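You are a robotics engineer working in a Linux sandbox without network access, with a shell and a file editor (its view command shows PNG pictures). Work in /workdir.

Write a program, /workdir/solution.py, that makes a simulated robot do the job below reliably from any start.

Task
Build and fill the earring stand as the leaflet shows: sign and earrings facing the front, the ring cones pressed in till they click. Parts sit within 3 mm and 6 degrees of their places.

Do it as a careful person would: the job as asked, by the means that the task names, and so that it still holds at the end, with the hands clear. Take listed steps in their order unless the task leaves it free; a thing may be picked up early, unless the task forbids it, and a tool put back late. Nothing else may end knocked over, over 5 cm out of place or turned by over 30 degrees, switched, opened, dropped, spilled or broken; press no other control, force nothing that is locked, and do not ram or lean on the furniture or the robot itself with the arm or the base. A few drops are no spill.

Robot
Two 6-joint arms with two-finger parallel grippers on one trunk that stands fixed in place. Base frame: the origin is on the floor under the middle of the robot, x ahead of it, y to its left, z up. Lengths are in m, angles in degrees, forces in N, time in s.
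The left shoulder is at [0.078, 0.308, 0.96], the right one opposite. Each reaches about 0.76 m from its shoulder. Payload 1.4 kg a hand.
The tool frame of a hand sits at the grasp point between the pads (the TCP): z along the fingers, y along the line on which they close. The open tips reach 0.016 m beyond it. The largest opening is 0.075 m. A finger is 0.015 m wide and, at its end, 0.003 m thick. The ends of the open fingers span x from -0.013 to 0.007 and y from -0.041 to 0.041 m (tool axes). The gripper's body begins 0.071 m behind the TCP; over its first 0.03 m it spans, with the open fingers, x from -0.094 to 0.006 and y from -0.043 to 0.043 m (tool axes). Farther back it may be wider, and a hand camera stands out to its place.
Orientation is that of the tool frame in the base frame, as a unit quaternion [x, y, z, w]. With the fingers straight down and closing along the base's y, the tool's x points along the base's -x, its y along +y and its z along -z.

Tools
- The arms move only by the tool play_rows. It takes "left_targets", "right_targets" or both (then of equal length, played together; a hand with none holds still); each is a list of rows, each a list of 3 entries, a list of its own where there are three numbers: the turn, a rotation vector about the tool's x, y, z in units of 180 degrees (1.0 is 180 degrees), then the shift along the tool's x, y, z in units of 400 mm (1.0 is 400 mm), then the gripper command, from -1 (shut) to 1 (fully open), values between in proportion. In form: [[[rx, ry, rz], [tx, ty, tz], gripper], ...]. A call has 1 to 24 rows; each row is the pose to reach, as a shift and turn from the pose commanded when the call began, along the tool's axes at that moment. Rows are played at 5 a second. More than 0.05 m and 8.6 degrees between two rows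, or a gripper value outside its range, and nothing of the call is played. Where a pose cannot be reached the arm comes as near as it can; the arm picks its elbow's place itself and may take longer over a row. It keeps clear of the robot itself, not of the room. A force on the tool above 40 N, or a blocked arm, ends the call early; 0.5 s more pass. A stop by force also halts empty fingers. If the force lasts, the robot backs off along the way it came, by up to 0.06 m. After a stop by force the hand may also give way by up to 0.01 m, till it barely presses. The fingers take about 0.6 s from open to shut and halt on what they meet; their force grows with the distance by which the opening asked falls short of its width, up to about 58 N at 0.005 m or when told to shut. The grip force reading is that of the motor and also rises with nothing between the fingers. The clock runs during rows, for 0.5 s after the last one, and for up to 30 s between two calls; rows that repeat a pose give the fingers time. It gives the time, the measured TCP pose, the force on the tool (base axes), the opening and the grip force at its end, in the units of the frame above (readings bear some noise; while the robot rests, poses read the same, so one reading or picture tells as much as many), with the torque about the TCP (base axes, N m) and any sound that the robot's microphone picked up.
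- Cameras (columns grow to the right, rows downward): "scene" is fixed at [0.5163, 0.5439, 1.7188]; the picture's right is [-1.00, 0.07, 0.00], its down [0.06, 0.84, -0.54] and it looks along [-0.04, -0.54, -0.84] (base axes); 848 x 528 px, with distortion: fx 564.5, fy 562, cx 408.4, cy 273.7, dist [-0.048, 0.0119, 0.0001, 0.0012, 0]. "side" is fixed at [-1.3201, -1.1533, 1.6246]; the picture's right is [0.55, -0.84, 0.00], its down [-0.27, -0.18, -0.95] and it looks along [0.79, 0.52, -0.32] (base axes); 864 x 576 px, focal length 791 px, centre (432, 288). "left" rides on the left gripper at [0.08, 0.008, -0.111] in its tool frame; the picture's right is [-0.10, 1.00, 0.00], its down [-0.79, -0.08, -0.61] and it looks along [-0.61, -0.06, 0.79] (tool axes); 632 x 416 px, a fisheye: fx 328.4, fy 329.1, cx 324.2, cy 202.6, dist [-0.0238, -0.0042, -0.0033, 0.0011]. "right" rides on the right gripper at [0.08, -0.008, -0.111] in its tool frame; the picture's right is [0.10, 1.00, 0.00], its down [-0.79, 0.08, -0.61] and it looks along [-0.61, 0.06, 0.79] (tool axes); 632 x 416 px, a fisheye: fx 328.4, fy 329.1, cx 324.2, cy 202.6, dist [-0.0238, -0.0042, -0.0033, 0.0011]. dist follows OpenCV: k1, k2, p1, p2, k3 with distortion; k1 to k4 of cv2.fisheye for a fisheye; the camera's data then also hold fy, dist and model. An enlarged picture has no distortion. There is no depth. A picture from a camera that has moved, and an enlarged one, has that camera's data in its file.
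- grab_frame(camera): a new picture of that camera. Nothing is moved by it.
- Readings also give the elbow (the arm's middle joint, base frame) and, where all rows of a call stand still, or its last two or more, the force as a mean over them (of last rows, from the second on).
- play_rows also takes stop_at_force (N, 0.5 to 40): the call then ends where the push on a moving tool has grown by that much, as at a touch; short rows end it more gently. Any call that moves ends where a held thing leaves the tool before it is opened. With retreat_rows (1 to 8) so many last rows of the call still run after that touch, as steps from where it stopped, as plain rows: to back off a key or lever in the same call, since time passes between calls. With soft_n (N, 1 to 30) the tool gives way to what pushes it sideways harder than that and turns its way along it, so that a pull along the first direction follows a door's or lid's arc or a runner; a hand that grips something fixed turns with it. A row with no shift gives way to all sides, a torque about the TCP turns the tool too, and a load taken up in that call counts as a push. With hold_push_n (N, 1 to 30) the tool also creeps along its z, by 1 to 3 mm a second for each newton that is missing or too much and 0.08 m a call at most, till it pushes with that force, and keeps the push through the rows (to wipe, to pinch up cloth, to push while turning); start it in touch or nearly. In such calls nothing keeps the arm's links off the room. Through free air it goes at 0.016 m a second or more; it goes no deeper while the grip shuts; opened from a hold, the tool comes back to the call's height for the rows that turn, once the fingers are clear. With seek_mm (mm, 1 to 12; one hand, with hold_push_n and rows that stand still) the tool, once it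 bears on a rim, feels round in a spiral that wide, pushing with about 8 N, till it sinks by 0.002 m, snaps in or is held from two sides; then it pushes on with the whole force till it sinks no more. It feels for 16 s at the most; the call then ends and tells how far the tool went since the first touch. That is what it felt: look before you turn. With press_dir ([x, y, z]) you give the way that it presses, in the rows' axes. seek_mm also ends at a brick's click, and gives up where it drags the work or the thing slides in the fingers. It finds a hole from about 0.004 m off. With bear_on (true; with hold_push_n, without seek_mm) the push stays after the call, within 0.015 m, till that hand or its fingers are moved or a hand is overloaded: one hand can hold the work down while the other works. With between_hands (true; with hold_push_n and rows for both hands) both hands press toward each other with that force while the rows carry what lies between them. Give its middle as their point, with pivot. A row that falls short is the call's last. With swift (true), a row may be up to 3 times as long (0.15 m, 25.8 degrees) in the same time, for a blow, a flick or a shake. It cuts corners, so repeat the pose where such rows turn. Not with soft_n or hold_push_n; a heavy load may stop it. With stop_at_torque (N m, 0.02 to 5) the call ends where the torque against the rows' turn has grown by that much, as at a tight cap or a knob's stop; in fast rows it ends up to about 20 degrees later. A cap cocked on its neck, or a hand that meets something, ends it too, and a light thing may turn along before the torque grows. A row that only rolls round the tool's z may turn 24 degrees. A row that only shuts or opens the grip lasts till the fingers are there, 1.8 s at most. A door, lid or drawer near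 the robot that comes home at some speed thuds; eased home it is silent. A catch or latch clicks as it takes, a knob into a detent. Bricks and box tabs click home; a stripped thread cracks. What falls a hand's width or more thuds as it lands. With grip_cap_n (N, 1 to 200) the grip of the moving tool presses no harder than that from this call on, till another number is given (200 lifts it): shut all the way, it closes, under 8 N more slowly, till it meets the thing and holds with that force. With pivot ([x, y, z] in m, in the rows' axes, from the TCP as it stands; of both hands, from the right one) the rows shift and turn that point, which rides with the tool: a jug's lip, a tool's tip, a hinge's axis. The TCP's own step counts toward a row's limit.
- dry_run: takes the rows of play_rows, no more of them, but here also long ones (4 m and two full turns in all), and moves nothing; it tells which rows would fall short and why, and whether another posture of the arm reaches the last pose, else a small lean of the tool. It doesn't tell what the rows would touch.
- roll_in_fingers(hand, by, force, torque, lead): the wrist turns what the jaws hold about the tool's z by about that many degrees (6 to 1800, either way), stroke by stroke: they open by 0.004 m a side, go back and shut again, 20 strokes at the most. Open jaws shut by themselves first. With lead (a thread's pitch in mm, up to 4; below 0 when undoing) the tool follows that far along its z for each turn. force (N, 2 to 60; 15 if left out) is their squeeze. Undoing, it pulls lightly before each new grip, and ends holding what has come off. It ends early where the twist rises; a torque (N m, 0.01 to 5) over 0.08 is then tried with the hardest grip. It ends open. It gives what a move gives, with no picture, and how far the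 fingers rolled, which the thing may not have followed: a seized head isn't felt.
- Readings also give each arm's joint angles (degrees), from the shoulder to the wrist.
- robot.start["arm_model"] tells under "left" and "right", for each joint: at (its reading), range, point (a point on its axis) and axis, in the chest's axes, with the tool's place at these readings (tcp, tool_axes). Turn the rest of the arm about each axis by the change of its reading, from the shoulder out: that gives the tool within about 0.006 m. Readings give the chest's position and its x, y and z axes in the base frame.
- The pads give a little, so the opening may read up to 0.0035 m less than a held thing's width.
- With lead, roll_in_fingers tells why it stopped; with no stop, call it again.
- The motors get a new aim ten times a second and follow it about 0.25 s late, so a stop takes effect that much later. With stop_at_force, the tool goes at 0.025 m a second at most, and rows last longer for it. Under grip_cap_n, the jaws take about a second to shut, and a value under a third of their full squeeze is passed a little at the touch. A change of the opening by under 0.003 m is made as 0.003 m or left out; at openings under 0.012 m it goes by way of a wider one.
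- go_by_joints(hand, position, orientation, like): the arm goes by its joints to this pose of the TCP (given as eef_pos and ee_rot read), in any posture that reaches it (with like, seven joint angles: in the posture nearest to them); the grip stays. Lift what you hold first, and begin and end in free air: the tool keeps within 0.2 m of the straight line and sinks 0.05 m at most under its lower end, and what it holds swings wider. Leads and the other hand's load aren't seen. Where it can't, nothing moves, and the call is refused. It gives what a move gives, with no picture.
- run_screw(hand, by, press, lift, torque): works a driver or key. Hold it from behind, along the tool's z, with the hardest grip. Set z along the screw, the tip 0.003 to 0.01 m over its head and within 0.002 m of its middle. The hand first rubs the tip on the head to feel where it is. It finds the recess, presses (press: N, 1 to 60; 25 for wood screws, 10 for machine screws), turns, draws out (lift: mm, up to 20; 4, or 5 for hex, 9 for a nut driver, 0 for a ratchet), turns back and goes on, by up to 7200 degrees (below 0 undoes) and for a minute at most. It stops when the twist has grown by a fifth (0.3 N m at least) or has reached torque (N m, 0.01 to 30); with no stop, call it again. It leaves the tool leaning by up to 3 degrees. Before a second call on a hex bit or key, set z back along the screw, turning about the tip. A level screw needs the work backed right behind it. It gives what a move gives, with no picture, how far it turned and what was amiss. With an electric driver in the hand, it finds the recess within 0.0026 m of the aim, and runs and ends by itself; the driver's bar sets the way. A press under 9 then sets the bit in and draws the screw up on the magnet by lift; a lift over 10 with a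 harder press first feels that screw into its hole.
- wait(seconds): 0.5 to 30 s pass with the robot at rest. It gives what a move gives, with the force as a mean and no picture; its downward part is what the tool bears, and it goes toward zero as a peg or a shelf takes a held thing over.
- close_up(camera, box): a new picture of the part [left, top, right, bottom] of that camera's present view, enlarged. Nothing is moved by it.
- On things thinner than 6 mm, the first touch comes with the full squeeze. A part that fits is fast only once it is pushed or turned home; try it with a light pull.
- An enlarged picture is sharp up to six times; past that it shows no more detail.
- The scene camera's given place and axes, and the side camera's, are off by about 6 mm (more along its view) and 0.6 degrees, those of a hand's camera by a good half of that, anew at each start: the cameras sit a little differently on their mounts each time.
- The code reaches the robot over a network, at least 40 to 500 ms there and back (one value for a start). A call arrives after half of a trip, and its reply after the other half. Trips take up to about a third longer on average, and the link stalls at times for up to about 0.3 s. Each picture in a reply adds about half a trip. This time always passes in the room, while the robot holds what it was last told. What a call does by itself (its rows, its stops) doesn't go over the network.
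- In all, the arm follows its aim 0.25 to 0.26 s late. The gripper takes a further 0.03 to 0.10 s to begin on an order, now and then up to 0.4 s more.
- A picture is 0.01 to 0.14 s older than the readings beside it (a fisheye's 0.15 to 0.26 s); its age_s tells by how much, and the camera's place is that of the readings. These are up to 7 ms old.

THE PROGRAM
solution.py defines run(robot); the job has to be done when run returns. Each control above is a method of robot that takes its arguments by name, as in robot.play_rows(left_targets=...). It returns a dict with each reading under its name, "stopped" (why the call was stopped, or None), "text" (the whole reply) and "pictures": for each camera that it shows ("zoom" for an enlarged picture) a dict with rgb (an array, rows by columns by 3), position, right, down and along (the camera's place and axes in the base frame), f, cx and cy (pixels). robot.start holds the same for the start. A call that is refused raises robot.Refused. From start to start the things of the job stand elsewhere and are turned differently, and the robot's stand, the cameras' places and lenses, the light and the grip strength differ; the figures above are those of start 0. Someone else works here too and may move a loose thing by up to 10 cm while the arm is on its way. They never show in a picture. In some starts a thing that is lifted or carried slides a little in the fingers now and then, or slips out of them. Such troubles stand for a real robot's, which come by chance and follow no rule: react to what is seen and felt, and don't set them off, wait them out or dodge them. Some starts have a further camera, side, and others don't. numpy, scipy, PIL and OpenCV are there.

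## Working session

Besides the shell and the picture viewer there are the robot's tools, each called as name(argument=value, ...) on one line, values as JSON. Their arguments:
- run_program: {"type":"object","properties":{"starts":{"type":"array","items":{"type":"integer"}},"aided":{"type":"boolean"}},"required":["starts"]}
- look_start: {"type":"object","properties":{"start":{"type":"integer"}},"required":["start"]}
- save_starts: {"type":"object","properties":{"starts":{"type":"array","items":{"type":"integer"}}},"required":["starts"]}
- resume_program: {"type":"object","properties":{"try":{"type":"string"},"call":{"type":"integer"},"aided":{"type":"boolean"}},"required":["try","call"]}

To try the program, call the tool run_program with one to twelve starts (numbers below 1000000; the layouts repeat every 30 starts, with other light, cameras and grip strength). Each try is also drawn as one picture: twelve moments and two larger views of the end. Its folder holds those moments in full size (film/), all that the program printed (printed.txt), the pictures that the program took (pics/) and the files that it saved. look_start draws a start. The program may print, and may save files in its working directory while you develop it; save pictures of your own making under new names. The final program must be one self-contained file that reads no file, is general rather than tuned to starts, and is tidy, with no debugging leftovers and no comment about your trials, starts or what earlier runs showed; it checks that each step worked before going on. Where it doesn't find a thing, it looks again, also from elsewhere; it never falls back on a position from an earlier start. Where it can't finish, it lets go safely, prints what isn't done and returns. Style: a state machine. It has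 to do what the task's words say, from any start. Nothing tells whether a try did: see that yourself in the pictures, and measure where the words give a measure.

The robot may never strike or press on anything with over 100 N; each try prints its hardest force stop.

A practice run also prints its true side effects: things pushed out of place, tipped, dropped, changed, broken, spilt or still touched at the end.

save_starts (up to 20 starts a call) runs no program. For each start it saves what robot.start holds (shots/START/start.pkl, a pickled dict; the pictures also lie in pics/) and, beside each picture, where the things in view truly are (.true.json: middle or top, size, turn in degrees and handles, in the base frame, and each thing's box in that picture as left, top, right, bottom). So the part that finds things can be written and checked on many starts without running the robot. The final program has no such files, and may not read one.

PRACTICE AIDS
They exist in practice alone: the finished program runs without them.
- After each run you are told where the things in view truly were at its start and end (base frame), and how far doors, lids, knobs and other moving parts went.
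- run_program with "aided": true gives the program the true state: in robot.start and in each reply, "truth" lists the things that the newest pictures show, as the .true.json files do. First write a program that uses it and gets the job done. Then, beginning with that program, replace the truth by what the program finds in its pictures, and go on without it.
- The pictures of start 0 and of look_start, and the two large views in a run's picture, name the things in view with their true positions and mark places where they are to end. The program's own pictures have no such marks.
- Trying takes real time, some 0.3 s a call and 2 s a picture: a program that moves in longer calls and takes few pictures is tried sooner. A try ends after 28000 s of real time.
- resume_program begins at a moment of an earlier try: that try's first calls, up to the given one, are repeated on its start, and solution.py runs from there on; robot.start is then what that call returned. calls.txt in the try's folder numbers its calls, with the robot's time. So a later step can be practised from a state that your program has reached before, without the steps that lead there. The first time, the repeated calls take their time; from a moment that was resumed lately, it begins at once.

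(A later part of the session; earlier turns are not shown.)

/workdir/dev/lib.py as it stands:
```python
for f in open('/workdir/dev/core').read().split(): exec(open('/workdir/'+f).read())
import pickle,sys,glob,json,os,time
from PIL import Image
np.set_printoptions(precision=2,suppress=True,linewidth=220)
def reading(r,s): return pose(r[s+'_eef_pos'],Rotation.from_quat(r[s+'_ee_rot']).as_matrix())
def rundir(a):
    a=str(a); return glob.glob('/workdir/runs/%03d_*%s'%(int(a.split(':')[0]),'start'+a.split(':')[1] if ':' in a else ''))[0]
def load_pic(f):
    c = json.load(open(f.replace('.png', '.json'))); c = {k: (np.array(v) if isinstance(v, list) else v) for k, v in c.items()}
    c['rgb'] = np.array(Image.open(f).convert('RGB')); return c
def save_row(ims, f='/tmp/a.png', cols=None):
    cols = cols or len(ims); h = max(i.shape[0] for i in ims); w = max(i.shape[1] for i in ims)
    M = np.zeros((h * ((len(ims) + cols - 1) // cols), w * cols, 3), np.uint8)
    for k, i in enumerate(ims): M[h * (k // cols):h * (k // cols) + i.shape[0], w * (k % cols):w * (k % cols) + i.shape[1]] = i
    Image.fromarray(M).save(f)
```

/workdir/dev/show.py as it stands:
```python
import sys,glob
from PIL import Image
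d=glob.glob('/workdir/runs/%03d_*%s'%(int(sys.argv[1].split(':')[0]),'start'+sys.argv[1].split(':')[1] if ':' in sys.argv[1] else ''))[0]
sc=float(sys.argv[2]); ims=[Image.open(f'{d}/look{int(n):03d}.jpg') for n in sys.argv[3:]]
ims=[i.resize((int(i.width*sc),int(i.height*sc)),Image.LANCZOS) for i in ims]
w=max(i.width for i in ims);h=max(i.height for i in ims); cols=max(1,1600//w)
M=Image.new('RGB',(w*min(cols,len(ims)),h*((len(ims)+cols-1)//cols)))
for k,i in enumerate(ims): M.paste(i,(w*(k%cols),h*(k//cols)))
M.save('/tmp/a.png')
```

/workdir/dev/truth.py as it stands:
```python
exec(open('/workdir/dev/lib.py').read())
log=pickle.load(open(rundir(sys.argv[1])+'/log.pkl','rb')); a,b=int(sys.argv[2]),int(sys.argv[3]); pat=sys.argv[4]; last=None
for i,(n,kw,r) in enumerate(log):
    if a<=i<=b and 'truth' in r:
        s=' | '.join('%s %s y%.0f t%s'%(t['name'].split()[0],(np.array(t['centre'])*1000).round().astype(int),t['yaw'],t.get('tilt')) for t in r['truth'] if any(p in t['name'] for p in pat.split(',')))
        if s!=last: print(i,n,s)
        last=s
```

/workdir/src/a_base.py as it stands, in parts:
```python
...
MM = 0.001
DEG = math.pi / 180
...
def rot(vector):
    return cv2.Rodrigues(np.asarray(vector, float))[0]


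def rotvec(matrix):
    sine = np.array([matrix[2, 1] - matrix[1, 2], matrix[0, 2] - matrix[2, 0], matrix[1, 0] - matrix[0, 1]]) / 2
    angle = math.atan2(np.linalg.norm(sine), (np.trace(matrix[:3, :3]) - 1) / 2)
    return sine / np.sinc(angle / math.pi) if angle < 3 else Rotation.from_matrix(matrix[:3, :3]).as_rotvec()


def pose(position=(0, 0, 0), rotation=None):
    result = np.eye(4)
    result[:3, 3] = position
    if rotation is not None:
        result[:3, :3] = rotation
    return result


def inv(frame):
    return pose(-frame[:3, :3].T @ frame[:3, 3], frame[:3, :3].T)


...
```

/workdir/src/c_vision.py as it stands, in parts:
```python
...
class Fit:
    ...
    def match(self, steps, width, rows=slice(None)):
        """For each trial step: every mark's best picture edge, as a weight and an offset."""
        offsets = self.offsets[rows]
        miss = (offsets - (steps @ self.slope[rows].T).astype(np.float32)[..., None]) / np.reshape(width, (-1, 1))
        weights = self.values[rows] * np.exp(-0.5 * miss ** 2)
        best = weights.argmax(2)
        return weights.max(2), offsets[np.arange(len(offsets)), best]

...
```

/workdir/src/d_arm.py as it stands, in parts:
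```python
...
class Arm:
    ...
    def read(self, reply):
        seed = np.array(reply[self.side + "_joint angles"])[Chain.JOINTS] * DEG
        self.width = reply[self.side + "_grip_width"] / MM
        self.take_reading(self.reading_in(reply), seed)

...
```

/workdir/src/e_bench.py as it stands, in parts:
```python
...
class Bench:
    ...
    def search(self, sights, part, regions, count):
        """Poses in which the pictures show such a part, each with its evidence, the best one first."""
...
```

View /tmp/a.png

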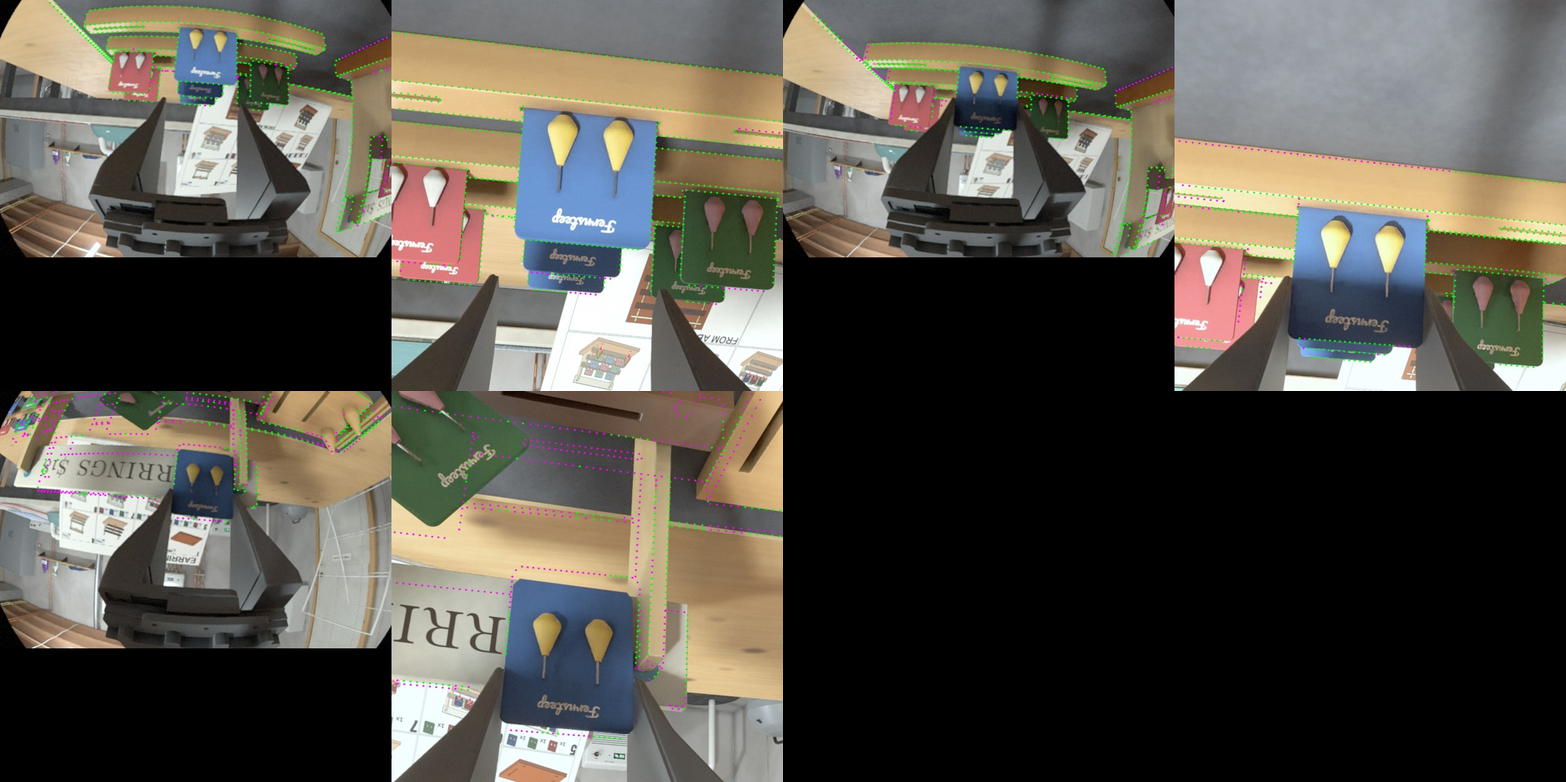

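```bash
cd /workdir; grep -E 'TROUBLE|=====|grip ' runs/026_start67/log.txt | tail -16 | cut -c1-150; for s in 83 85; do grep -v -E '~cand|~review|hover' runs/026_start$s/log.txt | grep -B7 'left the tool' | cut -c1-200; done
```

```text
[402]    ===== fit_in card right [ 0.67  0.   -0.74] [469.2 -75.9 849.5] [-4.  0. 47.]
[416]    grip 43.6 [-2.   0.3 -2.4] [0.2 0.3 0.3]
[444]    ===== fit_in card right [ 0.67  0.   -0.74] [470.9 -13.6 849.6] [-4.  0. 47.]
[459]    grip 43.6 [-2.2  0.  -1.3] [ 0.  -0.1  0. ]
[490]    ===== fit_in card right [ 0.67  0.   -0.74] [ 427.8 -137.3  823. ] [-4.  0. 47.]
[502]    grip 43.6 [-0.4  1.7 -1.5] [-0.  0.  0.]
[530]    ===== fit_in card right [ 0.67  0.   -0.74] [429.9 -74.8 822.7] [-4.  0. 47.]
[545]    grip 43.6 [-2.7  0.4 -1.7] [ 0.2  0.2 -0.1]
[577]    ===== fit_in card right [ 0.67  0.   -0.74] [432.5 -11.9 822.2] [-4.  0. 47.]
[588]    grip 43.6 [-0.8  0.4 -2.1] [-0.2  0.1 -0.3]
[597]    TROUBLE the card has slid in the fingers [0. 0. 0.] [0. 0. 0.]
[624]    TROUBLE the card has slid in the fingers [0. 0. 0.] [0. 0. 0.]
[655]    TROUBLE the base is not where it was [0. 0. 0.] [0. 0. 0.]
[688]    TROUBLE a base is not found [0. 0. 0.] [0. 0. 0.]
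[722]    TROUBLE a base is not found [0. 0. 0.] [0. 0. 0.]
[731]    TROUBLE the hand camera's picture does not match the bench [0. 0. 0.] [0. 0. 0.]
      pressed [ 1.6 -0.5  0.1] [-0.2  0.5  0.3]
[699]      look141 r 0.71/1192 cam 1.0 0.1 base 0.75/887 moved 0.5 0.1 cheek 0.73/37 moved 0.2 0.0 cheek 0.80/126 moved 0.4 0.3 rail 0.76/404 moved 0.3 0.3 card 0.87/88 moved 0.8 0.1 0.8s
[699]    sits red card of the bottom row [-0.5 -0.4  0.3] [-0.1 -0.   0.1]
[699]    ===== fit_in ring cone left [ 0.35 -0.61 -0.71] [359.7 -67.6 773.1] [ 0.  0. 20.]
[706]      look142 l 0.69/979 cam 3.2 0.6 ring cone 0.73/52 moved 0.2 0.2 1.2s
[709]      look143 l 0.70/960 cam 2.6 0.1 ring cone 0.72/76 moved 0.4 0.1 0.5s
[711]    grip 24.2 [-1.1  1.2 -2.8] [-0.3 -0.2 -0.1]
[712]    TROUBLE the left arm fell short: stopped in row 8 (left hand): the held thing left the tool; the commanded pose is now the measured one [0. 0. 0.] [0. 0. 0.]
[714]      look146 r 0.72/1270 cam 1.4 0.1 base 0.73/933 moved 0.2 0.5 cheek 0.78/33 moved 0.1 0.1 cheek 0.81/132 moved 0.3 0.4 rail 0.69/420 moved 0.4 0.8 card 0.83/86 moved 1.1 0.2 0.8s
[714]    sits red card of the bottom row [-1.  -0.6 -0. ] [ 0.  -0.2  0. ]
[714]    ===== fit_in ring cone left [ 0.44  0.37 -0.82] [362.2 -68.2 770.9] [ 0.  0. 20.]
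[721]      look147 l 0.73/625 cam 3.6 0.1 ring cone 0.41/62 moved 0.8 0.2 1.9s
[726]      look148 l 0.72/731 cam 2.0 0.3 ring cone 0.52/86 moved 0.4 0.2 1.0s
[731]      look149 l 0.72/698 cam 1.4 0.1 ring cone 0.52/86 moved 0.1 0.1 1.0s
[733]    grip 24.5 [-1.1  0.8 -0.9] [-0.   0.   0.2]
[734]    TROUBLE the left arm fell short: stopped in row 7 (left hand): the held thing left the tool; the commanded pose is now the measured one [0. 0. 0.] [0. 0. 0.]
```

```bash
cd /workdir; cat > dev/lifts.py <<'E'
exec(open('/workdir/dev/lib.py').read())
import re
rows={}
for d in sorted(glob.glob('/workdir/runs/%03d_*'%int(sys.argv[1]))):
    log=pickle.load(open(d+'/log.pkl','rb')); st=log[0][2]; cmd={s:reading(st,s) for s in ('left','right')}; C={}
    for i,(n,kw,r) in enumerate(log):
        for s in cmd:
            if n=='play_rows' and s+'_targets' in kw:
                row=kw[s+'_targets'][-1]; cmd[s]=cmd[s]@pose(np.array(row[1])*.4,rot(np.array(row[0])*math.pi)); C[i]=(s,cmd[s],reading(r,s),r[s+'_grip_width']*1000,r['stopped'])
                if r['stopped']: cmd[s]=reading(r,s)
    kind=None
    for l in open(d+'/log.txt'):
        m=re.search(r'===== \w+ (.*?) (left|right)',l)
        if m: kind=m[1]
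        m=re.match(r'\[(\d+)\]\s+grip ',l)
        if m and kind!='base':
            i=int(m[1]); j=min(k for k in C if k>i); a,b=C[i],C[j]
            rows.setdefault(kind,[]).append((d[-2:],i,np.r_[(b[2][:3,3]-a[2][:3,3])/MM,(b[1][:3,3]-b[2][:3,3])/MM,rotvec(b[2]@inv(a[2]))[1]/DEG,b[3]-a[3]],b[4]))
for k,v in rows.items():
    A=np.array([x[2] for x in v]); med=np.median(A,0); print(k,len(v),'median',med.round(1),'sd',(1.48*np.median(np.abs(A-med),0)).round(1))
    for s,i,x,stop in v:
        if np.abs(x-med)[:6].max()>4.5 or stop or abs(x[7])>0.7: print('    ',s,i,x.round(1),stop or '')
E
python3 dev/lifts.py 26
```

```text
rail 58 median [-3.8 -0.4 23.8  2.6 -0.2  4.   0.8  0. ] sd [1.3 1.6 2.4 0.8 1.2 1.5 0.2 0. ]
     70 341 [-59.1 -44.1  -3.4   1.   -0.6   3.9 -37.7  18.9] 
     78 323 [ 61.5 -87.7   2.5   0.4   2.2   1.9 -28.7  19. ] 
     80 201 [-8.4 -0.3 25.9  5.7 -0.4  4.   1.   0. ] 
     81 31 [-3.9 -5.  19.5  2.8  3.5  6.4  0.7  0. ] 
     81 321 [-14.5 -66.5  -1.5   0.7   0.6   2.3  31.3  18.8] 
     89 317 [-67.9  47.2  -1.8   1.    0.3   2.2 -42.4  18.9] 
cheek 24 median [-5.7  1.2 22.7  4.3 -0.3  7.5  1.3  0. ] sd [0.8 0.6 1.7 0.5 0.9 1.  0.2 0. ]
     64 33 [-1.7 -3.8 20.5  2.9  2.4 10.1  1.   0. ] 
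     67 78 [-2.4 -4.2 15.9  3.9  1.6 11.7  1.3  0. ] 
sign 11 median [-5.6  0.3 40.1  3.   1.6  6.3  1.   0. ] sd [1.8 0.9 1.9 0.9 0.9 0.8 0.1 0. ]
     64 265 [-0.1  0.3 45.4  3.7  0.5  4.1  0.5  0. ] 
     78 372 [-7.3 -0.3 44.7  3.5  0.3  4.8  0.9  0. ] 
card 81 median [-2.7 -0.5 22.1  2.3 -0.4  4.6  0.7  0. ] sd [1.3 1.  2.7 0.6 0.7 1.6 0.3 0. ]
     61 470 [-14.8  -1.3   5.4  14.1   0.8  21.6   4.7   0. ] 
     64 346 [-4.1  0.1 28.4  2.   0.7  1.7  0.7  0. ] 
     64 382 [-3.   0.4 28.   2.2 -0.2  1.6  0.4  0. ] 
     67 365 [-11.5   0.6   4.9  11.6  -2.2  23.4   3.8   0. ] 
     67 588 [-9.3 -0.3  5.2  7.7 -0.1 21.9  2.9  0. ] 
     70 628 [-1.7  2.  18.1  2.1  0.2  9.2  0.9  0. ] 
ring cone 13 median [-3.6  0.1 22.   1.8  0.1  5.   0.6  0. ] sd [1.3 0.4 2.4 1.1 0.7 1.2 0.3 0. ]
     64 697 [-1.9  0.1 23.6  6.  -5.1  4.9  0.5  0. ] 
     75 853 [-4.5 -0.1 19.9  6.  -5.2  4.1  1.   0. ] 
     83 711 [ -0.3  -0.9  24.1  -0.8   3.1   3.4  -0.3 -24.2] stopped in row 8 (left hand): the held thing left the tool; the commanded pose is now the measured one
     85 733 [  0.7  -0.5  20.4  -2.7   0.7   6.2  -0.1 -24.5] stopped in row 7 (left hand): the held thing left the tool; the commanded pose is now the measured one
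```

```bash
cd /workdir; for s in 75 83 63 70; do echo "== $s"; grep -v -E '~cand|~review|hover' runs/026_start$s/log.txt | grep -B4 -A2 -E 'has slid|does not get' | cut -c1-190; done
```

```text
== 75
[566]      look112 r 0.72/941 cam 1.2 0.2 card 0.88/85 moved 0.6 0.2 0.2s
[569]      look113 r 0.72/1027 cam 0.7 0.2 card 0.88/88 moved 0.2 0.1 0.2s
[571]    grip 43.5 [-0.9 -0.3 -2.7] [-0.3  0.3 -0. ]
[574]      look114 r 0.71/1331 cam 0.8 0.2 card 0.88/112 moved 9.9 2.2 0.7s
[574]    TROUBLE the card has slid in the fingers [0. 0. 0.] [0. 0. 0.]
[577]      look115 r 0.73/1716 cam 1.2 0.2 card 0.75/117 moved 3.6 3.0 base 0.73/1088 moved 1.0 0.3 cheek 0.80/132 moved 0.5 0.9 cheek 0.66/57 moved 0.5 0.4 rail 0.82/386 moved 0.8 2.2 0.8s
[580]      look116 r 0.73/1650 cam 2.4 0.2 card 0.61/118 moved 0.6 0.1 base 0.73/1092 moved 0.4 0.5 cheek 0.79/111 moved 0.3 0.2 cheek 0.63/61 moved 0.1 0.3 rail 0.77/388 moved 0.3 0.4 0.9s
== 83
[152]      look034 l 0.74/833 cam 0.3 0.2 cheek 0.76/268 moved 2.3 1.6 0.2s
[155]      look035 l 0.74/1066 cam 1.3 0.2 cheek 0.77/269 moved 0.1 0.2 base 0.77/320 moved 0.4 0.1 cheek 0.66/121 moved 0.2 0.3 0.7s
[160]      look036 l 0.67/973 cam 0.9 0.2 cheek 0.52/269 moved 0.9 0.5 base 0.79/315 moved 0.2 0.2 cheek 0.66/118 moved 0.2 0.1 1.0s
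[160]       ~hand  92.85 [79. -0. 74.] [ 0. 11. -0.] 0.53/265 ev 22
[160]    TROUBLE the cheek has slid in the fingers [0. 0. 0.] [0. 0. 0.]
[163]      look037 l 0.75/956 cam 1.7 0.5 cheek 0.79/243 moved 0.2 0.0 base 0.79/284 moved 0.2 0.1 cheek 0.64/113 moved 0.2 0.3 0.5s
[166]      look038 l 0.77/888 cam 0.6 0.2 cheek 0.81/243 moved 0.0 0.0 base 0.81/295 moved 0.3 0.1 cheek 0.68/109 moved 0.1 0.1 0.5s
== 63
[246]      look051 r 0.76/1198 cam 3.1 0.4 rail 0.86/468 moved 0.5 0.3 0.2s
[248]    grip 15.2 [-1.2 -1.1 -1.1] [ 0.1  0.2 -0.2]
[251]      look052 r 0.75/912 cam 1.4 0.2 rail 0.83/322 moved 1.5 0.1 0.2s
[254]      look053 r 0.81/1133 cam 4.5 0.8 rail 0.82/340 moved 12.0 4.9 base 0.82/695 moved 1.3 0.6 cheek 0.84/21 moved 0.2 1.2 cheek 0.72/18 moved 1.9 0.7 1.4s
[254]    TROUBLE the rail has slid in the fingers [0. 0. 0.] [0. 0. 0.]
[257]      look054 r 0.81/1172 cam 0.4 0.4 rail 0.81/340 moved 0.2 0.0 base 0.83/729 moved 0.4 0.2 cheek 0.81/5 moved 0.0 0.2 cheek 0.66/37 moved 0.1 0.5 0.7s
[260]      look055 r 0.79/1030 cam 1.3 0.3 rail 0.80/348 moved 0.1 0.1 base 0.80/617 moved 0.3 0.2 cheek 0.00/0 moved 0.0 0.0 cheek 0.73/39 moved 0.3 0.7 0.3s
--
[642]      look128 r 0.82/391 cam 0.5 0.3 card 0.86/69 moved 0.6 0.2 0.2s
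[645]      look129 r 0.82/716 cam 0.8 0.2 card 0.90/85 moved 0.3 0.2 0.2s
[647]    grip 43.3 [-0.5 -0.5 -0.9] [ 0.4 -0.   0.2]
[650]      look130 r 0.76/986 cam 0.9 0.2 card 0.72/84 moved 9.9 0.9 0.6s
[650]    TROUBLE the card has slid in the fingers [0. 0. 0.] [0. 0. 0.]
[654]      look131 r 0.75/1593 cam 1.2 0.3 card 0.90/117 moved 2.0 0.2 base 0.74/1100 moved 0.4 0.1 cheek 0.77/47 moved 0.3 0.1 cheek 0.83/95 moved 0.5 0.3 rail 0.80/434 moved 0.4 0.2 0.3s
[657]      look132 r 0.74/1348 cam 1.0 0.2 card 0.91/117 moved 0.4 0.2 base 0.71/879 moved 0.3 0.2 cheek 0.83/37 moved 0.1 0.2 cheek 0.75/50 moved 0.0 0.0 rail 0.72/463 moved 0.2 0.3 0.9s
== 70
[806]      look163 l 0.58/949 cam 1.3 0.1 ring cone 0.71/64 moved 0.1 0.1 base 0.49/546 moved 0.2 0.1 cheek 0.59/6 moved 0.1 0.5 cheek 0.58/30 moved 0.0 0.2 2.1s
[811]      look164 l 0.59/949 cam 1.3 0.1 ring cone 0.69/64 moved 0.1 0.0 base 0.50/546 moved 0.1 0.0 cheek 0.66/6 moved 0.1 0.7 cheek 0.56/30 moved 0.0 0.3 1.6s
[816]      look165 l 0.59/946 cam 0.9 0.1 ring cone 0.68/64 moved 0.1 0.0 base 0.51/544 moved 0.1 0.0 cheek 0.77/8 moved 0.1 0.2 cheek 0.61/25 moved 0.1 0.7 1.1s
[821]      look166 l 0.60/944 cam 0.9 0.2 ring cone 0.70/64 moved 0.1 0.0 base 0.52/543 moved 0.1 0.1 cheek 0.55/7 moved 0.0 0.2 cheek 0.59/27 moved 0.2 0.1 1.1s
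[821]    TROUBLE the left hand does not get to its place [0. 0. 0.] [0. 0. 0.]
[827]      look167 r 0.67/758 cam 2.2 0.2  0.1s
[829]      look168 r 0.61/591 cam 1.5 0.1  0.2s
```

```bash
cd /workdir; grep -h -A14 '===== fit_in ring' runs/026_*/log.txt | grep -E '=====|grip ' | cut -c1-100; python3 dev/truth.py 26:83 705 716 cone;  python3 dev/truth.py 26:85 728 738 cone; grep -c '~hand' runs/026_*/log.txt
```

```text
[729]    ===== fit_in ring cone left [ 0.4   0.14 -0.91] [353.  -51.8 770.7] [ 0.  0. 20.]
[744]    grip 24.3 [-0.9 -0.9 -1.9] [-0.1  0.1  0. ]
[801]    ===== fit_in ring cone left [ 0.32 -0.27 -0.91] [348.6 117.8 771.2] [ 0.  0. 20.]
[813]    grip 24.3 [-0.7  0.4  1.1] [-0.3  0.2  0.1]
[635]    ===== fit_in ring cone left [ 0.35 -0.61 -0.71] [ 355.8 -152.1  772.3] [ 0.  0. 20.]
[645]    grip 24.3 [-1.   2.   0.3] [ 0.  -0.1  0. ]
[685]    ===== fit_in ring cone left [ 0.54  0.45 -0.71] [355.7  18.5 771.7] [ 0.  0. 20.]
[697]    grip 24.3 [-0.1 -0.9 -1.1] [ 0.   0.2 -0.2]
[774]    ===== fit_in ring cone left [ 0.26  0.   -0.97] [353.3  -0.9 771.3] [ 0.  0. 20.]
[784]    grip 24.3 [-0.6  0.2 -0.1] [-0.2 -0.3  0.2]
[795]    ===== fit_in ring cone left [ 0.35 -0.61 -0.71] [351.6 -67.3 771.1] [ 0.  0. 20.]
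[808]    grip 24.4 [0.8 0.7 1.3] [-0.2 -0.2 -0.1]
[841]    ===== fit_in ring cone left [ 0.4  -0.14 -0.91] [356.  104.  772.1] [ 0.  0. 20.]
[853]    grip 24.4 [-1.7  0.9  0. ] [-0.2 -0.  -0.1]
[781]    ===== fit_in ring cone left [ 0.4   0.14 -0.91] [351.9 -98.7 769.7] [ 0.  0. 20.]
[794]    grip 24.2 [-0.4  1.  -0.2] [ 0.2 -0.1  0.2]
[844]    ===== fit_in ring cone left [ 0.4  -0.14 -0.91] [359.5  70.8 770.1] [ 0.  0. 20.]
[856]    grip 24.2 [ 0.7 -0.4 -1.1] [-0.1 -0.1  0. ]
[699]    ===== fit_in ring cone left [ 0.35 -0.61 -0.71] [359.7 -67.6 773.1] [ 0.  0. 20.]
[711]    grip 24.2 [-1.1  1.2 -2.8] [-0.3 -0.2 -0.1]
[714]    ===== fit_in ring cone left [ 0.44  0.37 -0.82] [362.2 -68.2 770.9] [ 0.  0. 20.]
[733]    grip 24.5 [-1.1  0.8 -0.9] [-0.   0.   0.2]
[722]    ===== fit_in ring cone left [ 0.44  0.37 -0.82] [351.5 -68.2 771.2] [ 0.  0. 20.]
[741]    grip 24.3 [-0.4  0.4 -0.4] [-0.1 -0.4  0. ]
[786]    ===== fit_in ring cone left [ 0.32 -0.27 -0.91] [356.7 101.5 770.9] [ 0.  0. 20.]
[795]    grip 24.3 [ 1.1  0.  -1.3] [-0.3 -0.1 -0.2]
705 grab_frame ring [505 300 787] y-90 t0
711 play_rows ring [505 300 788] y-90 t1
712 play_rows ring [492 343 778] y55 t89
728 grab_frame ring [505 300 787] y-90 t0
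733 play_rows ring [504 301 788] y-90 t2
734 play_rows ring [498 295 791] y-104 t19
736 play_rows ring [500 295 790] y-107 t17
738 play_rows ring [505 300 787] y-103 t0
runs/026_start61/log.txt:0
runs/026_start63/log.txt:0
runs/026_start64/log.txt:0
runs/026_start67/log.txt:7
runs/026_start70/log.txt:0
runs/026_start75/log.txt:4
runs/026_start78/log.txt:0
runs/026_start80/log.txt:0
runs/026_start81/log.txt:0
runs/026_start83/log.txt:1
runs/026_start85/log.txt:1
runs/026_start89/log.txt:0
```

```bash
cd /workdir; grep -v -E '~cand' runs/026_start70/log.txt | awk -F'[][]' '$2>=774 && $2<=836' | cut -c1-170 | grep -v 'sits' | head -60; python3 dev/show.py 26:70 0.62 160 161 166 170
```

```text
[774]      look156 r 0.74/1311 cam 0.9 0.1 base 0.75/999 moved 0.4 0.1 cheek 0.74/39 moved 0.2 0.2 cheek 0.80/136 moved 0.3 0.3 rail 0.75/450 moved 0.4 0.5 card 0.91/85 m
[774]    ===== fit_in ring cone left [ 0.26  0.   -0.97] [353.3  -0.9 771.3] [ 0.  0. 20.]
[779]      look157 l 0.75/847 cam 4.4 0.4 ring cone 0.63/48 moved 0.4 0.2 0.5s
[782]      look158 l 0.77/817 cam 1.0 0.1 ring cone 0.65/68 moved 0.1 0.1 0.5s
[782]    hover [ 1.2 -0.1  2.7] [-0.   0.2  0. ]
[784]    grip 24.3 [-0.6  0.2 -0.1] [-0.2 -0.3  0.2]
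[787]      look159 l 0.78/739 cam 0.4 0.2 ring cone 0.75/71 moved 0.6 0.5 0.2s
[791]      look160 l 0.66/1127 cam 4.5 0.9 ring cone 0.68/64 moved 0.1 0.1 base 0.67/604 moved 0.3 0.1 cheek 0.82/14 moved 0.3 0.3 cheek 0.68/37 moved 0.2 0.3 0.6s
[796]      look161 l 0.62/951 cam 1.3 0.5 ring cone 0.70/64 moved 0.2 0.1 base 0.56/535 moved 0.4 0.4 cheek 0.83/3 moved 0.1 0.1 cheek 0.58/31 moved 0.2 0.5 1.1s
[796]    hover [ 5.2 -0.4  7.7] [-0.4 -1.   0.7]
[801]      look162 l 0.58/952 cam 1.3 0.2 ring cone 0.70/64 moved 0.2 0.1 base 0.49/552 moved 0.3 0.1 cheek 0.76/8 moved 0.1 0.5 cheek 0.58/30 moved 0.1 0.1 2.1s
[801]    hover [ 8.  -1.6  6. ] [-0.2 -1.7  0.1]
[806]      look163 l 0.58/949 cam 1.3 0.1 ring cone 0.71/64 moved 0.1 0.1 base 0.49/546 moved 0.2 0.1 cheek 0.59/6 moved 0.1 0.5 cheek 0.58/30 moved 0.0 0.2 2.1s
[806]    hover [ 7.3 -2.5  6.1] [-0.5 -1.5  0.2]
[811]      look164 l 0.59/949 cam 1.3 0.1 ring cone 0.69/64 moved 0.1 0.0 base 0.50/546 moved 0.1 0.0 cheek 0.66/6 moved 0.1 0.7 cheek 0.56/30 moved 0.0 0.3 1.6s
[811]    hover [ 6.1 -2.5  6.4] [-0.4 -1.3  0.2]
[816]      look165 l 0.59/946 cam 0.9 0.1 ring cone 0.68/64 moved 0.1 0.0 base 0.51/544 moved 0.1 0.0 cheek 0.77/8 moved 0.1 0.2 cheek 0.61/25 moved 0.1 0.7 1.1s
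[816]    hover [ 5.1 -2.7  6.6] [-0.5 -1.1  0.1]
[821]      look166 l 0.60/944 cam 0.9 0.2 ring cone 0.70/64 moved 0.1 0.0 base 0.52/543 moved 0.1 0.1 cheek 0.55/7 moved 0.0 0.2 cheek 0.59/27 moved 0.2 0.1 1.1s
[821]    hover [ 5.8 -2.4  6.1] [-0.4 -1.5  0. ]
[821]    TROUBLE the left hand does not get to its place [0. 0. 0.] [0. 0. 0.]
[827]      look167 r 0.67/758 cam 2.2 0.2  0.1s
[829]      look168 r 0.61/591 cam 1.5 0.1  0.2s
[832]      look169 l 0.62/654 cam 1.1 0.1  0.1s
[834]      look170 l 0.62/556 cam 1.4 0.1  0.1s
[834]       ~review base 0.56 [423.  86. 763.] [ 0. -0.  1.] 0.56/1356 ev 239
[834]       ~review sign 0.65 [499.  88. 929.] [0. 1. 2.] 0.65/100 ev 25
[834]       ~review cheek 0.71 [446. -11. 848.] [0. 0. 1.] 0.71/109 ev 48
[834]       ~review cheek 0.69 [441. 184. 848.] [ 0. -0.  1.] 0.69/84 ev 31
[834]       ~review ring cone 0.47 [581. 404. 792.] [-0. -0. -1.] 0.47/9 ev 1
[834]       ~review card 0.68 [467.  24. 879.] [-0. -1.  2.] 0.68/32 ev 12
[834]       ~review card 0.77 [464. 146. 879.] [ 0. -1.  1.] 0.77/15 ev 7
[834]       ~review card 0.68 [465.  86. 879.] [-0. -1.  1.] 0.68/20 ev 8
[834]       ~review card 0.71 [428.  85. 852.] [ 0. -1.  1.] 0.71/29 ev 12
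[834]       ~review card 0.76 [433.  23. 853.] [-0.  1.  1.] 0.76/35 ev 17
[834]       ~review card 0.75 [426. 148. 851.] [ 0. -1.  1.] 0.75/21 ev 10
[834]       ~review card 0.75 [389. 146. 824.] [-0. -0.  2.] 0.75/32 ev 14
[834]       ~review card 0.77 [390.  85. 824.] [ 0. -2.  3.] 0.77/33 ev 16
[834]       ~review card 0.51 [392.  23. 822.] [ 0. -4.  1.] 0.51/34 ev 5
[834]       ~review rail 0.58 [467.  86. 851.] [-0. -2.  1.] 0.58/198 ev 47
[834]       ~review rail 0.58 [428.  86. 823.] [-0. -1.  1.] 0.58/275 ev 57
[834]       ~review rail 0.57 [391.  85. 795.] [ 0. -1.  1.] 0.57/320 ev 56
[834]    TROUBLE no grip serves for the blue card of the middle row [0. 0. 0.] [0. 0. 0.]
```

View /tmp/a.png

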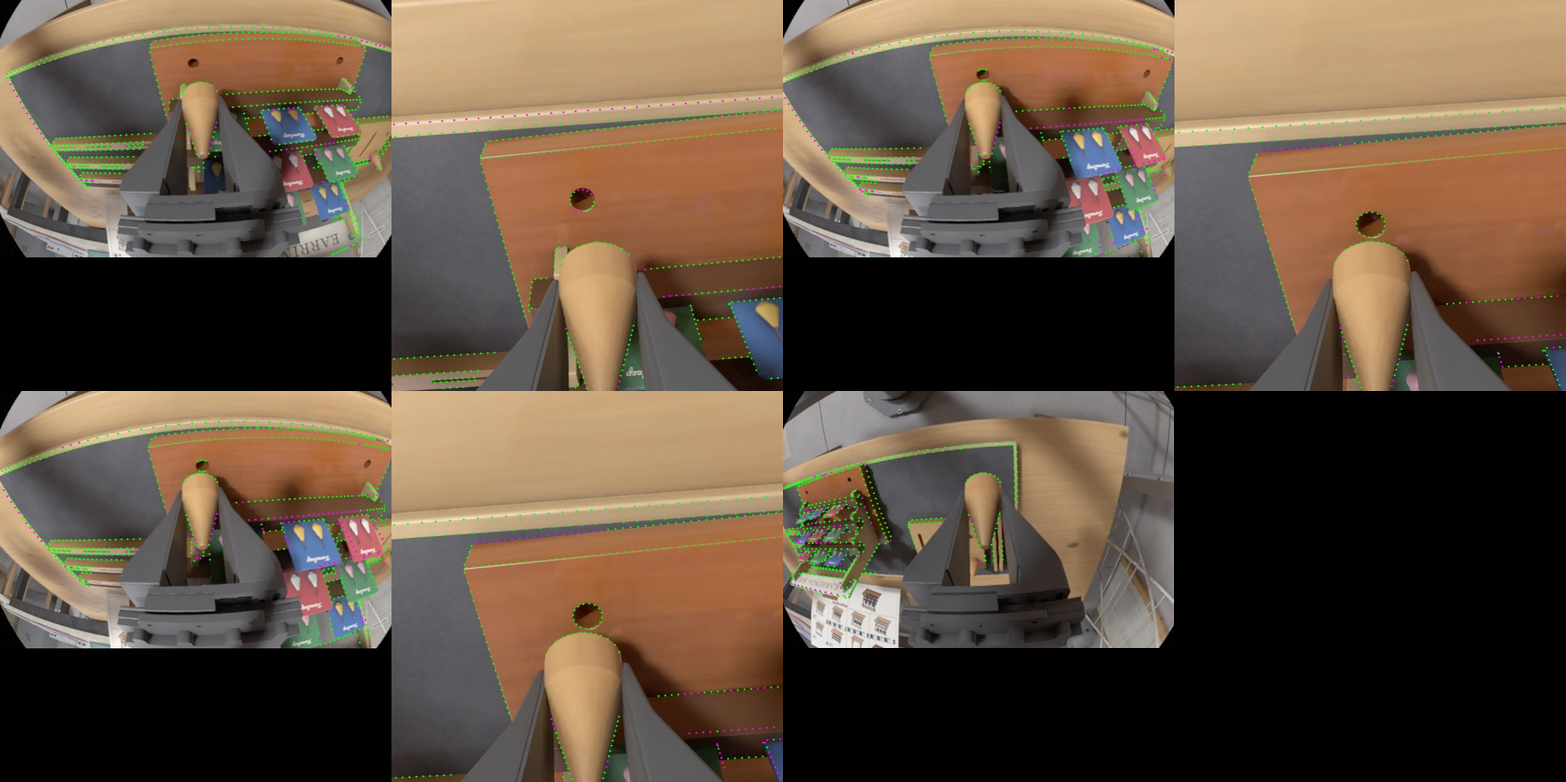

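```bash
cd /workdir; grep -v -E '~cand' runs/026_start81/log.txt | grep -B14 -A22 -m1 'cheek is not where' | cut -c1-200; grep 'sits blue card of the middle' runs/026_start70/log.txt
```

```text
[364]      look076 l 0.75/597 cam 5.4 1.0 sign 0.82/181 moved 0.1 0.3 0.3s
[367]      look077 l 0.75/870 cam 2.9 0.4 sign 0.85/255 moved 0.4 0.5 0.2s
[367]    hover [ 4.1 -0.7  2.5] [-0.7 -0.4 -0.2]
[370]      look078 l 0.75/875 cam 1.1 0.1 sign 0.85/238 moved 0.5 0.5 0.2s
[370]    hover [-1.   0.8 -1. ] [-0.2  0.3  0. ]
[372]    grip 4.0 [-2.4  1.7  0.5] [-0.1 -0.2 -0.1]
[375]      look079 l 0.69/519 cam 1.3 0.2 sign 0.69/170 moved 1.8 0.9 0.7s
[379]      look080 l 0.67/554 cam 2.6 0.8 sign 0.63/210 moved 0.1 0.1 base 0.80/75 moved 0.4 0.2 cheek 0.80/75 moved 0.3 1.5 cheek 0.00/0 moved 0.0 0.0 0.6s
[382]      look081 l 0.69/667 cam 1.7 0.6 sign 0.67/205 moved 0.1 0.0 base 0.83/104 moved 0.3 0.2 cheek 0.83/102 moved 0.2 0.6 cheek 0.00/0 moved 0.0 0.0 0.7s
[382]    hover [ 0.7 -0.5 -4.1] [-0.1  0.2 -0.7]
[404]      look082 l 0.64/748 cam 0.7 0.2 sign 0.77/142 moved 0.2 0.3 base 0.59/218 moved 0.3 0.2 cheek 0.81/104 moved 0.3 0.2 cheek 0.39/114 moved 0.1 0.9 2.2s
[404]    [ 3.4 -6.  28.1] [ 2.2 -7.5 27.7] [-5.8 -2.  17.2] [-4.1 -4.1 12.5] [-1.4 -6.7 10.3] [ 0.1 -1.8  9.9] [0.1 3.7 9.8] [0.2 7.7 9.8] [ 0.5 11.1  9.4] [ 0.5 12.3  9.5] [ 0.8 14.6  9.4] [ 0.5 16. 
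      pressed [ 0.3 -1.4 10.5] [-1.3 -0.5  0. ]
[418]      look083 l 0.63/725 cam 1.4 0.2 sign 0.72/143 moved 0.4 0.3 base 0.57/198 moved 0.2 0.1 cheek 0.84/109 moved 0.2 0.2 cheek 0.24/89 moved 0.1 0.3 2.5s
[418]    TROUBLE the cheek is not where it was [0. 0. 0.] [0. 0. 0.]
[424]      look084 r 0.61/685 cam 1.8 0.1  0.2s
[427]      look085 r 0.57/563 cam 0.5 0.2  0.3s
[430]      look086 l 0.67/405 cam 0.8 0.1  0.1s
[432]      look087 l 0.62/414 cam 0.8 0.2  0.1s
[432]       ~review base 0.42 [430.  16. 762.] [ 0. -1. -2.] 0.42/1201 ev 31
[432]       ~review cheek 0.53 [447. -82. 846.] [ 0. -0. -2.] 0.53/152 ev 26
[432]       ~review ring cone 0.59 [512. 306. 793.] [ 0. -0. -0.] 0.59/15 ev 4
[432]       ~review ring cone 0.44 [583. 305. 793.] [-0. -0. -0.] 0.44/10 ev 0
[432]       ~review card 0.78 [ 479. -334.  784.] [-0.  0. -1.] 0.78/22 ev 11
[432]       ~review card 0.78 [ 479. -262.  784.] [ 0.  0. -0.] 0.78/18 ev 9
[432]       ~review card 0.54 [ 480. -189.  784.] [ 0. -0.  0.] 0.54/14 ev 3
[432]       ~review card 0.75 [ 534. -334.  783.] [ 0. -0. -1.] 0.75/19 ev 9
[432]       ~review card 0.71 [ 534. -262.  784.] [-0.  0. -0.] 0.71/17 ev 7
[432]       ~review card 0.47 [ 534. -189.  783.] [-0. -0. -1.] 0.47/10 ev 1
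[432]       ~review card 0.81 [ 589. -334.  784.] [ 0. -0. -1.] 0.81/10 ev 6
[432]       ~review card 0.54 [ 587. -262.  783.] [ 0. -0. -0.] 0.54/5 ev 1
[432]       ~review card 0.69 [ 590. -190.  784.] [ 0. -0. -0.] 0.69/3 ev 1
[432]       ~review rail 0.51 [474.  16. 849.] [ 0. -1. -2.] 0.51/198 ev 25
[432]       ~review rail 0.45 [436.  17. 821.] [ 0. -1. -2.] 0.45/245 ev 17
[432]       ~review rail 0.44 [397.  18. 793.] [ 1. -1. -2.] 0.44/289 ev 17
[435]      look088 r 0.62/894 cam 1.4 0.5  0.2s
[437]      look089 r 0.62/826 cam 2.4 0.4  0.2s
[582]    sits blue card of the middle row [-0.6 -0.2  0.4] [ 0.  -0.   0.1]
[834]    sits blue card of the middle row [ 4.1 -1.3  1.6] [0.  1.1 0.5]
```

```bash
cd /workdir; grep -A1 -E '^\[404\]  +\[' runs/026_start81/log.txt; python3 dev/truth.py 26:81 375 425 cheek,sign | cut -c1-170; python3 dev/show.py 26:81 0.62 81 82 83 86
```

```text
[404]    [ 3.4 -6.  28.1] [ 2.2 -7.5 27.7] [-5.8 -2.  17.2] [-4.1 -4.1 12.5] [-1.4 -6.7 10.3] [ 0.1 -1.8  9.9] [0.1 3.7 9.8] [0.2 7.7 9.8] [ 0.5 11.1  9.4] [ 0.5 12.3  9.5] [ 0.8 14.6  9.4] [ 0.5 16.   9.3] [ 0.6 18.2  9.3] [ 0.5 13.5  8.7] [-0.5  0.1  9.2]
      pressed [ 0.3 -1.4 10.5] [-1.3 -0.5  0. ]
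375 close_up stepped [442 -88 847] y-91 t0 | stepped [447 108 847] y-92 t0 | earring [518 358 816] y0 t1
376 play_rows stepped [442 -88 847] y-91 t0 | stepped [447 108 847] y-92 t0 | earring [510  15 998] y-88 t5
377 play_rows stepped [442 -88 847] y-91 t0 | stepped [447 108 847] y-92 t0 | earring [ 504    3 1002] y-91 t5
380 play_rows stepped [442 -88 847] y-91 t0 | stepped [447 107 847] y-92 t0 | earring [502  -2 959] y-92 t6
383 play_rows stepped [442 -89 848] y-92 t0 | stepped [447 107 848] y-92 t0 | earring [502  -3 958] y-92 t6
384 play_rows stepped [442 -89 847] y-92 t0 | stepped [447 107 847] y-92 t0 | earring [501  -3 958] y-91 t6
386 play_rows stepped [440 -87 849] y-91 t1 | stepped [444 109 850] y-91 t2 | earring [494   3 947] y-91 t4
387 play_rows stepped [441 -88 848] y-91 t0 | stepped [444 108 849] y-91 t2 | earring [496   2 942] y-91 t4
388 play_rows stepped [441 -91 848] y-92 t2 | stepped [446 106 848] y-92 t1 | earring [500  -3 940] y-92 t1
389 play_rows stepped [441 -89 847] y-92 t1 | stepped [447 107 847] y-92 t0 | earring [500  -1 940] y-92 t1
390 play_rows stepped [441 -87 848] y-92 t1 | stepped [447 109 848] y-92 t1 | earring [500   4 940] y-92 t1
391 play_rows stepped [441 -85 848] y-92 t3 | stepped [447 111 848] y-92 t3 | earring [501   8 940] y-92 t1
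392 play_rows stepped [442 -83 848] y-92 t4 | stepped [447 113 848] y-92 t4 | earring [501  12 940] y-91 t1
393 play_rows stepped [442 -82 848] y-92 t4 | stepped [447 114 847] y-92 t4 | earring [501  13 940] y-91 t1
394 play_rows stepped [442 -81 848] y-92 t5 | stepped [447 115 847] y-92 t5 | earring [501  15 940] y-91 t1
395 play_rows stepped [442 -81 848] y-92 t5 | stepped [447 115 847] y-92 t5 | earring [501  16 940] y-91 t1
396 play_rows stepped [442 -80 847] y-92 t6 | stepped [447 116 847] y-92 t6 | earring [501  19 940] y-91 t1
397 play_rows stepped [442 -81 848] y-92 t5 | stepped [447 114 848] y-92 t5 | earring [501  16 940] y-91 t1
398 play_rows stepped [442 -88 847] y-91 t0 | stepped [447 108 847] y-91 t0 | earring [501   4 940] y-92 t1
399 play_rows stepped [442 -89 848] y-91 t0 | stepped [447 107 848] y-91 t0 | earring [501   2 940] y-91 t1
400 play_rows stepped [442 -89 848] y-91 t0 | stepped [447 107 847] y-91 t0 | earring [501   2 940] y-91 t0
405 play_rows stepped [442 -90 848] y-91 t1 | stepped [447 106 848] y-91 t1 | earring [501   0 940] y-91 t1
406 play_rows stepped [442 -92 848] y-91 t3 | stepped [447 104 848] y-91 t3 | earring [501  -5 940] y-92 t1
407 play_rows stepped [442 -95 847] y-92 t4 | stepped [447 101 847] y-92 t4 | earring [500 -10 940] y-92 t0
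408 play_rows stepped [442 -96 847] y-92 t5 | stepped [447 101 847] y-92 t5 | earring [500 -11 940] y-92 t0
409 play_rows stepped [442 -96 847] y-92 t5 | stepped [447 100 847] y-92 t5 | earring [500 -12 940] y-92 t1
410 play_rows stepped [442 -96 847] y-92 t5 | stepped [447 100 847] y-92 t5 | earring [500 -15 940] y-92 t1
411 play_rows stepped [442 -96 847] y-92 t5 | stepped [447 101 847] y-92 t5 | earring [500 -14 940] y-92 t0
412 play_rows stepped [442 -90 848] y-92 t1 | stepped [447 107 848] y-92 t0 | earring [501  -3 940] y-92 t0
413 play_rows stepped [442 -89 847] y-92 t0 | stepped [447 107 847] y-92 t0 | earring [500  -2 940] y-92 t0
414 play_rows stepped [442 -89 848] y-92 t0 | stepped [447 107 847] y-92 t0 | earring [501  -2 940] y-92 t0
415 grab_frame stepped [442 -89 847] y-92 t0 | stepped [447 107 847] y-92 t0 | earring [501  -2 940] y-92 t0
421 play_rows stepped [442 -89 847] y-92 t0 | stepped [447 107 847] y-92 t0 | earring [ 261  449 1001] y-8 t43
422 play_rows stepped [442 -89 847] y-92 t0 | stepped [447 107 847] y-92 t0 | earring [ 221  457 1002] y-1 t47
423 play_rows stepped [442 -89 847] y-92 t0 | stepped [447 107 847] y-92 t0 | earring [ 221  457 1002] y0 t47
```

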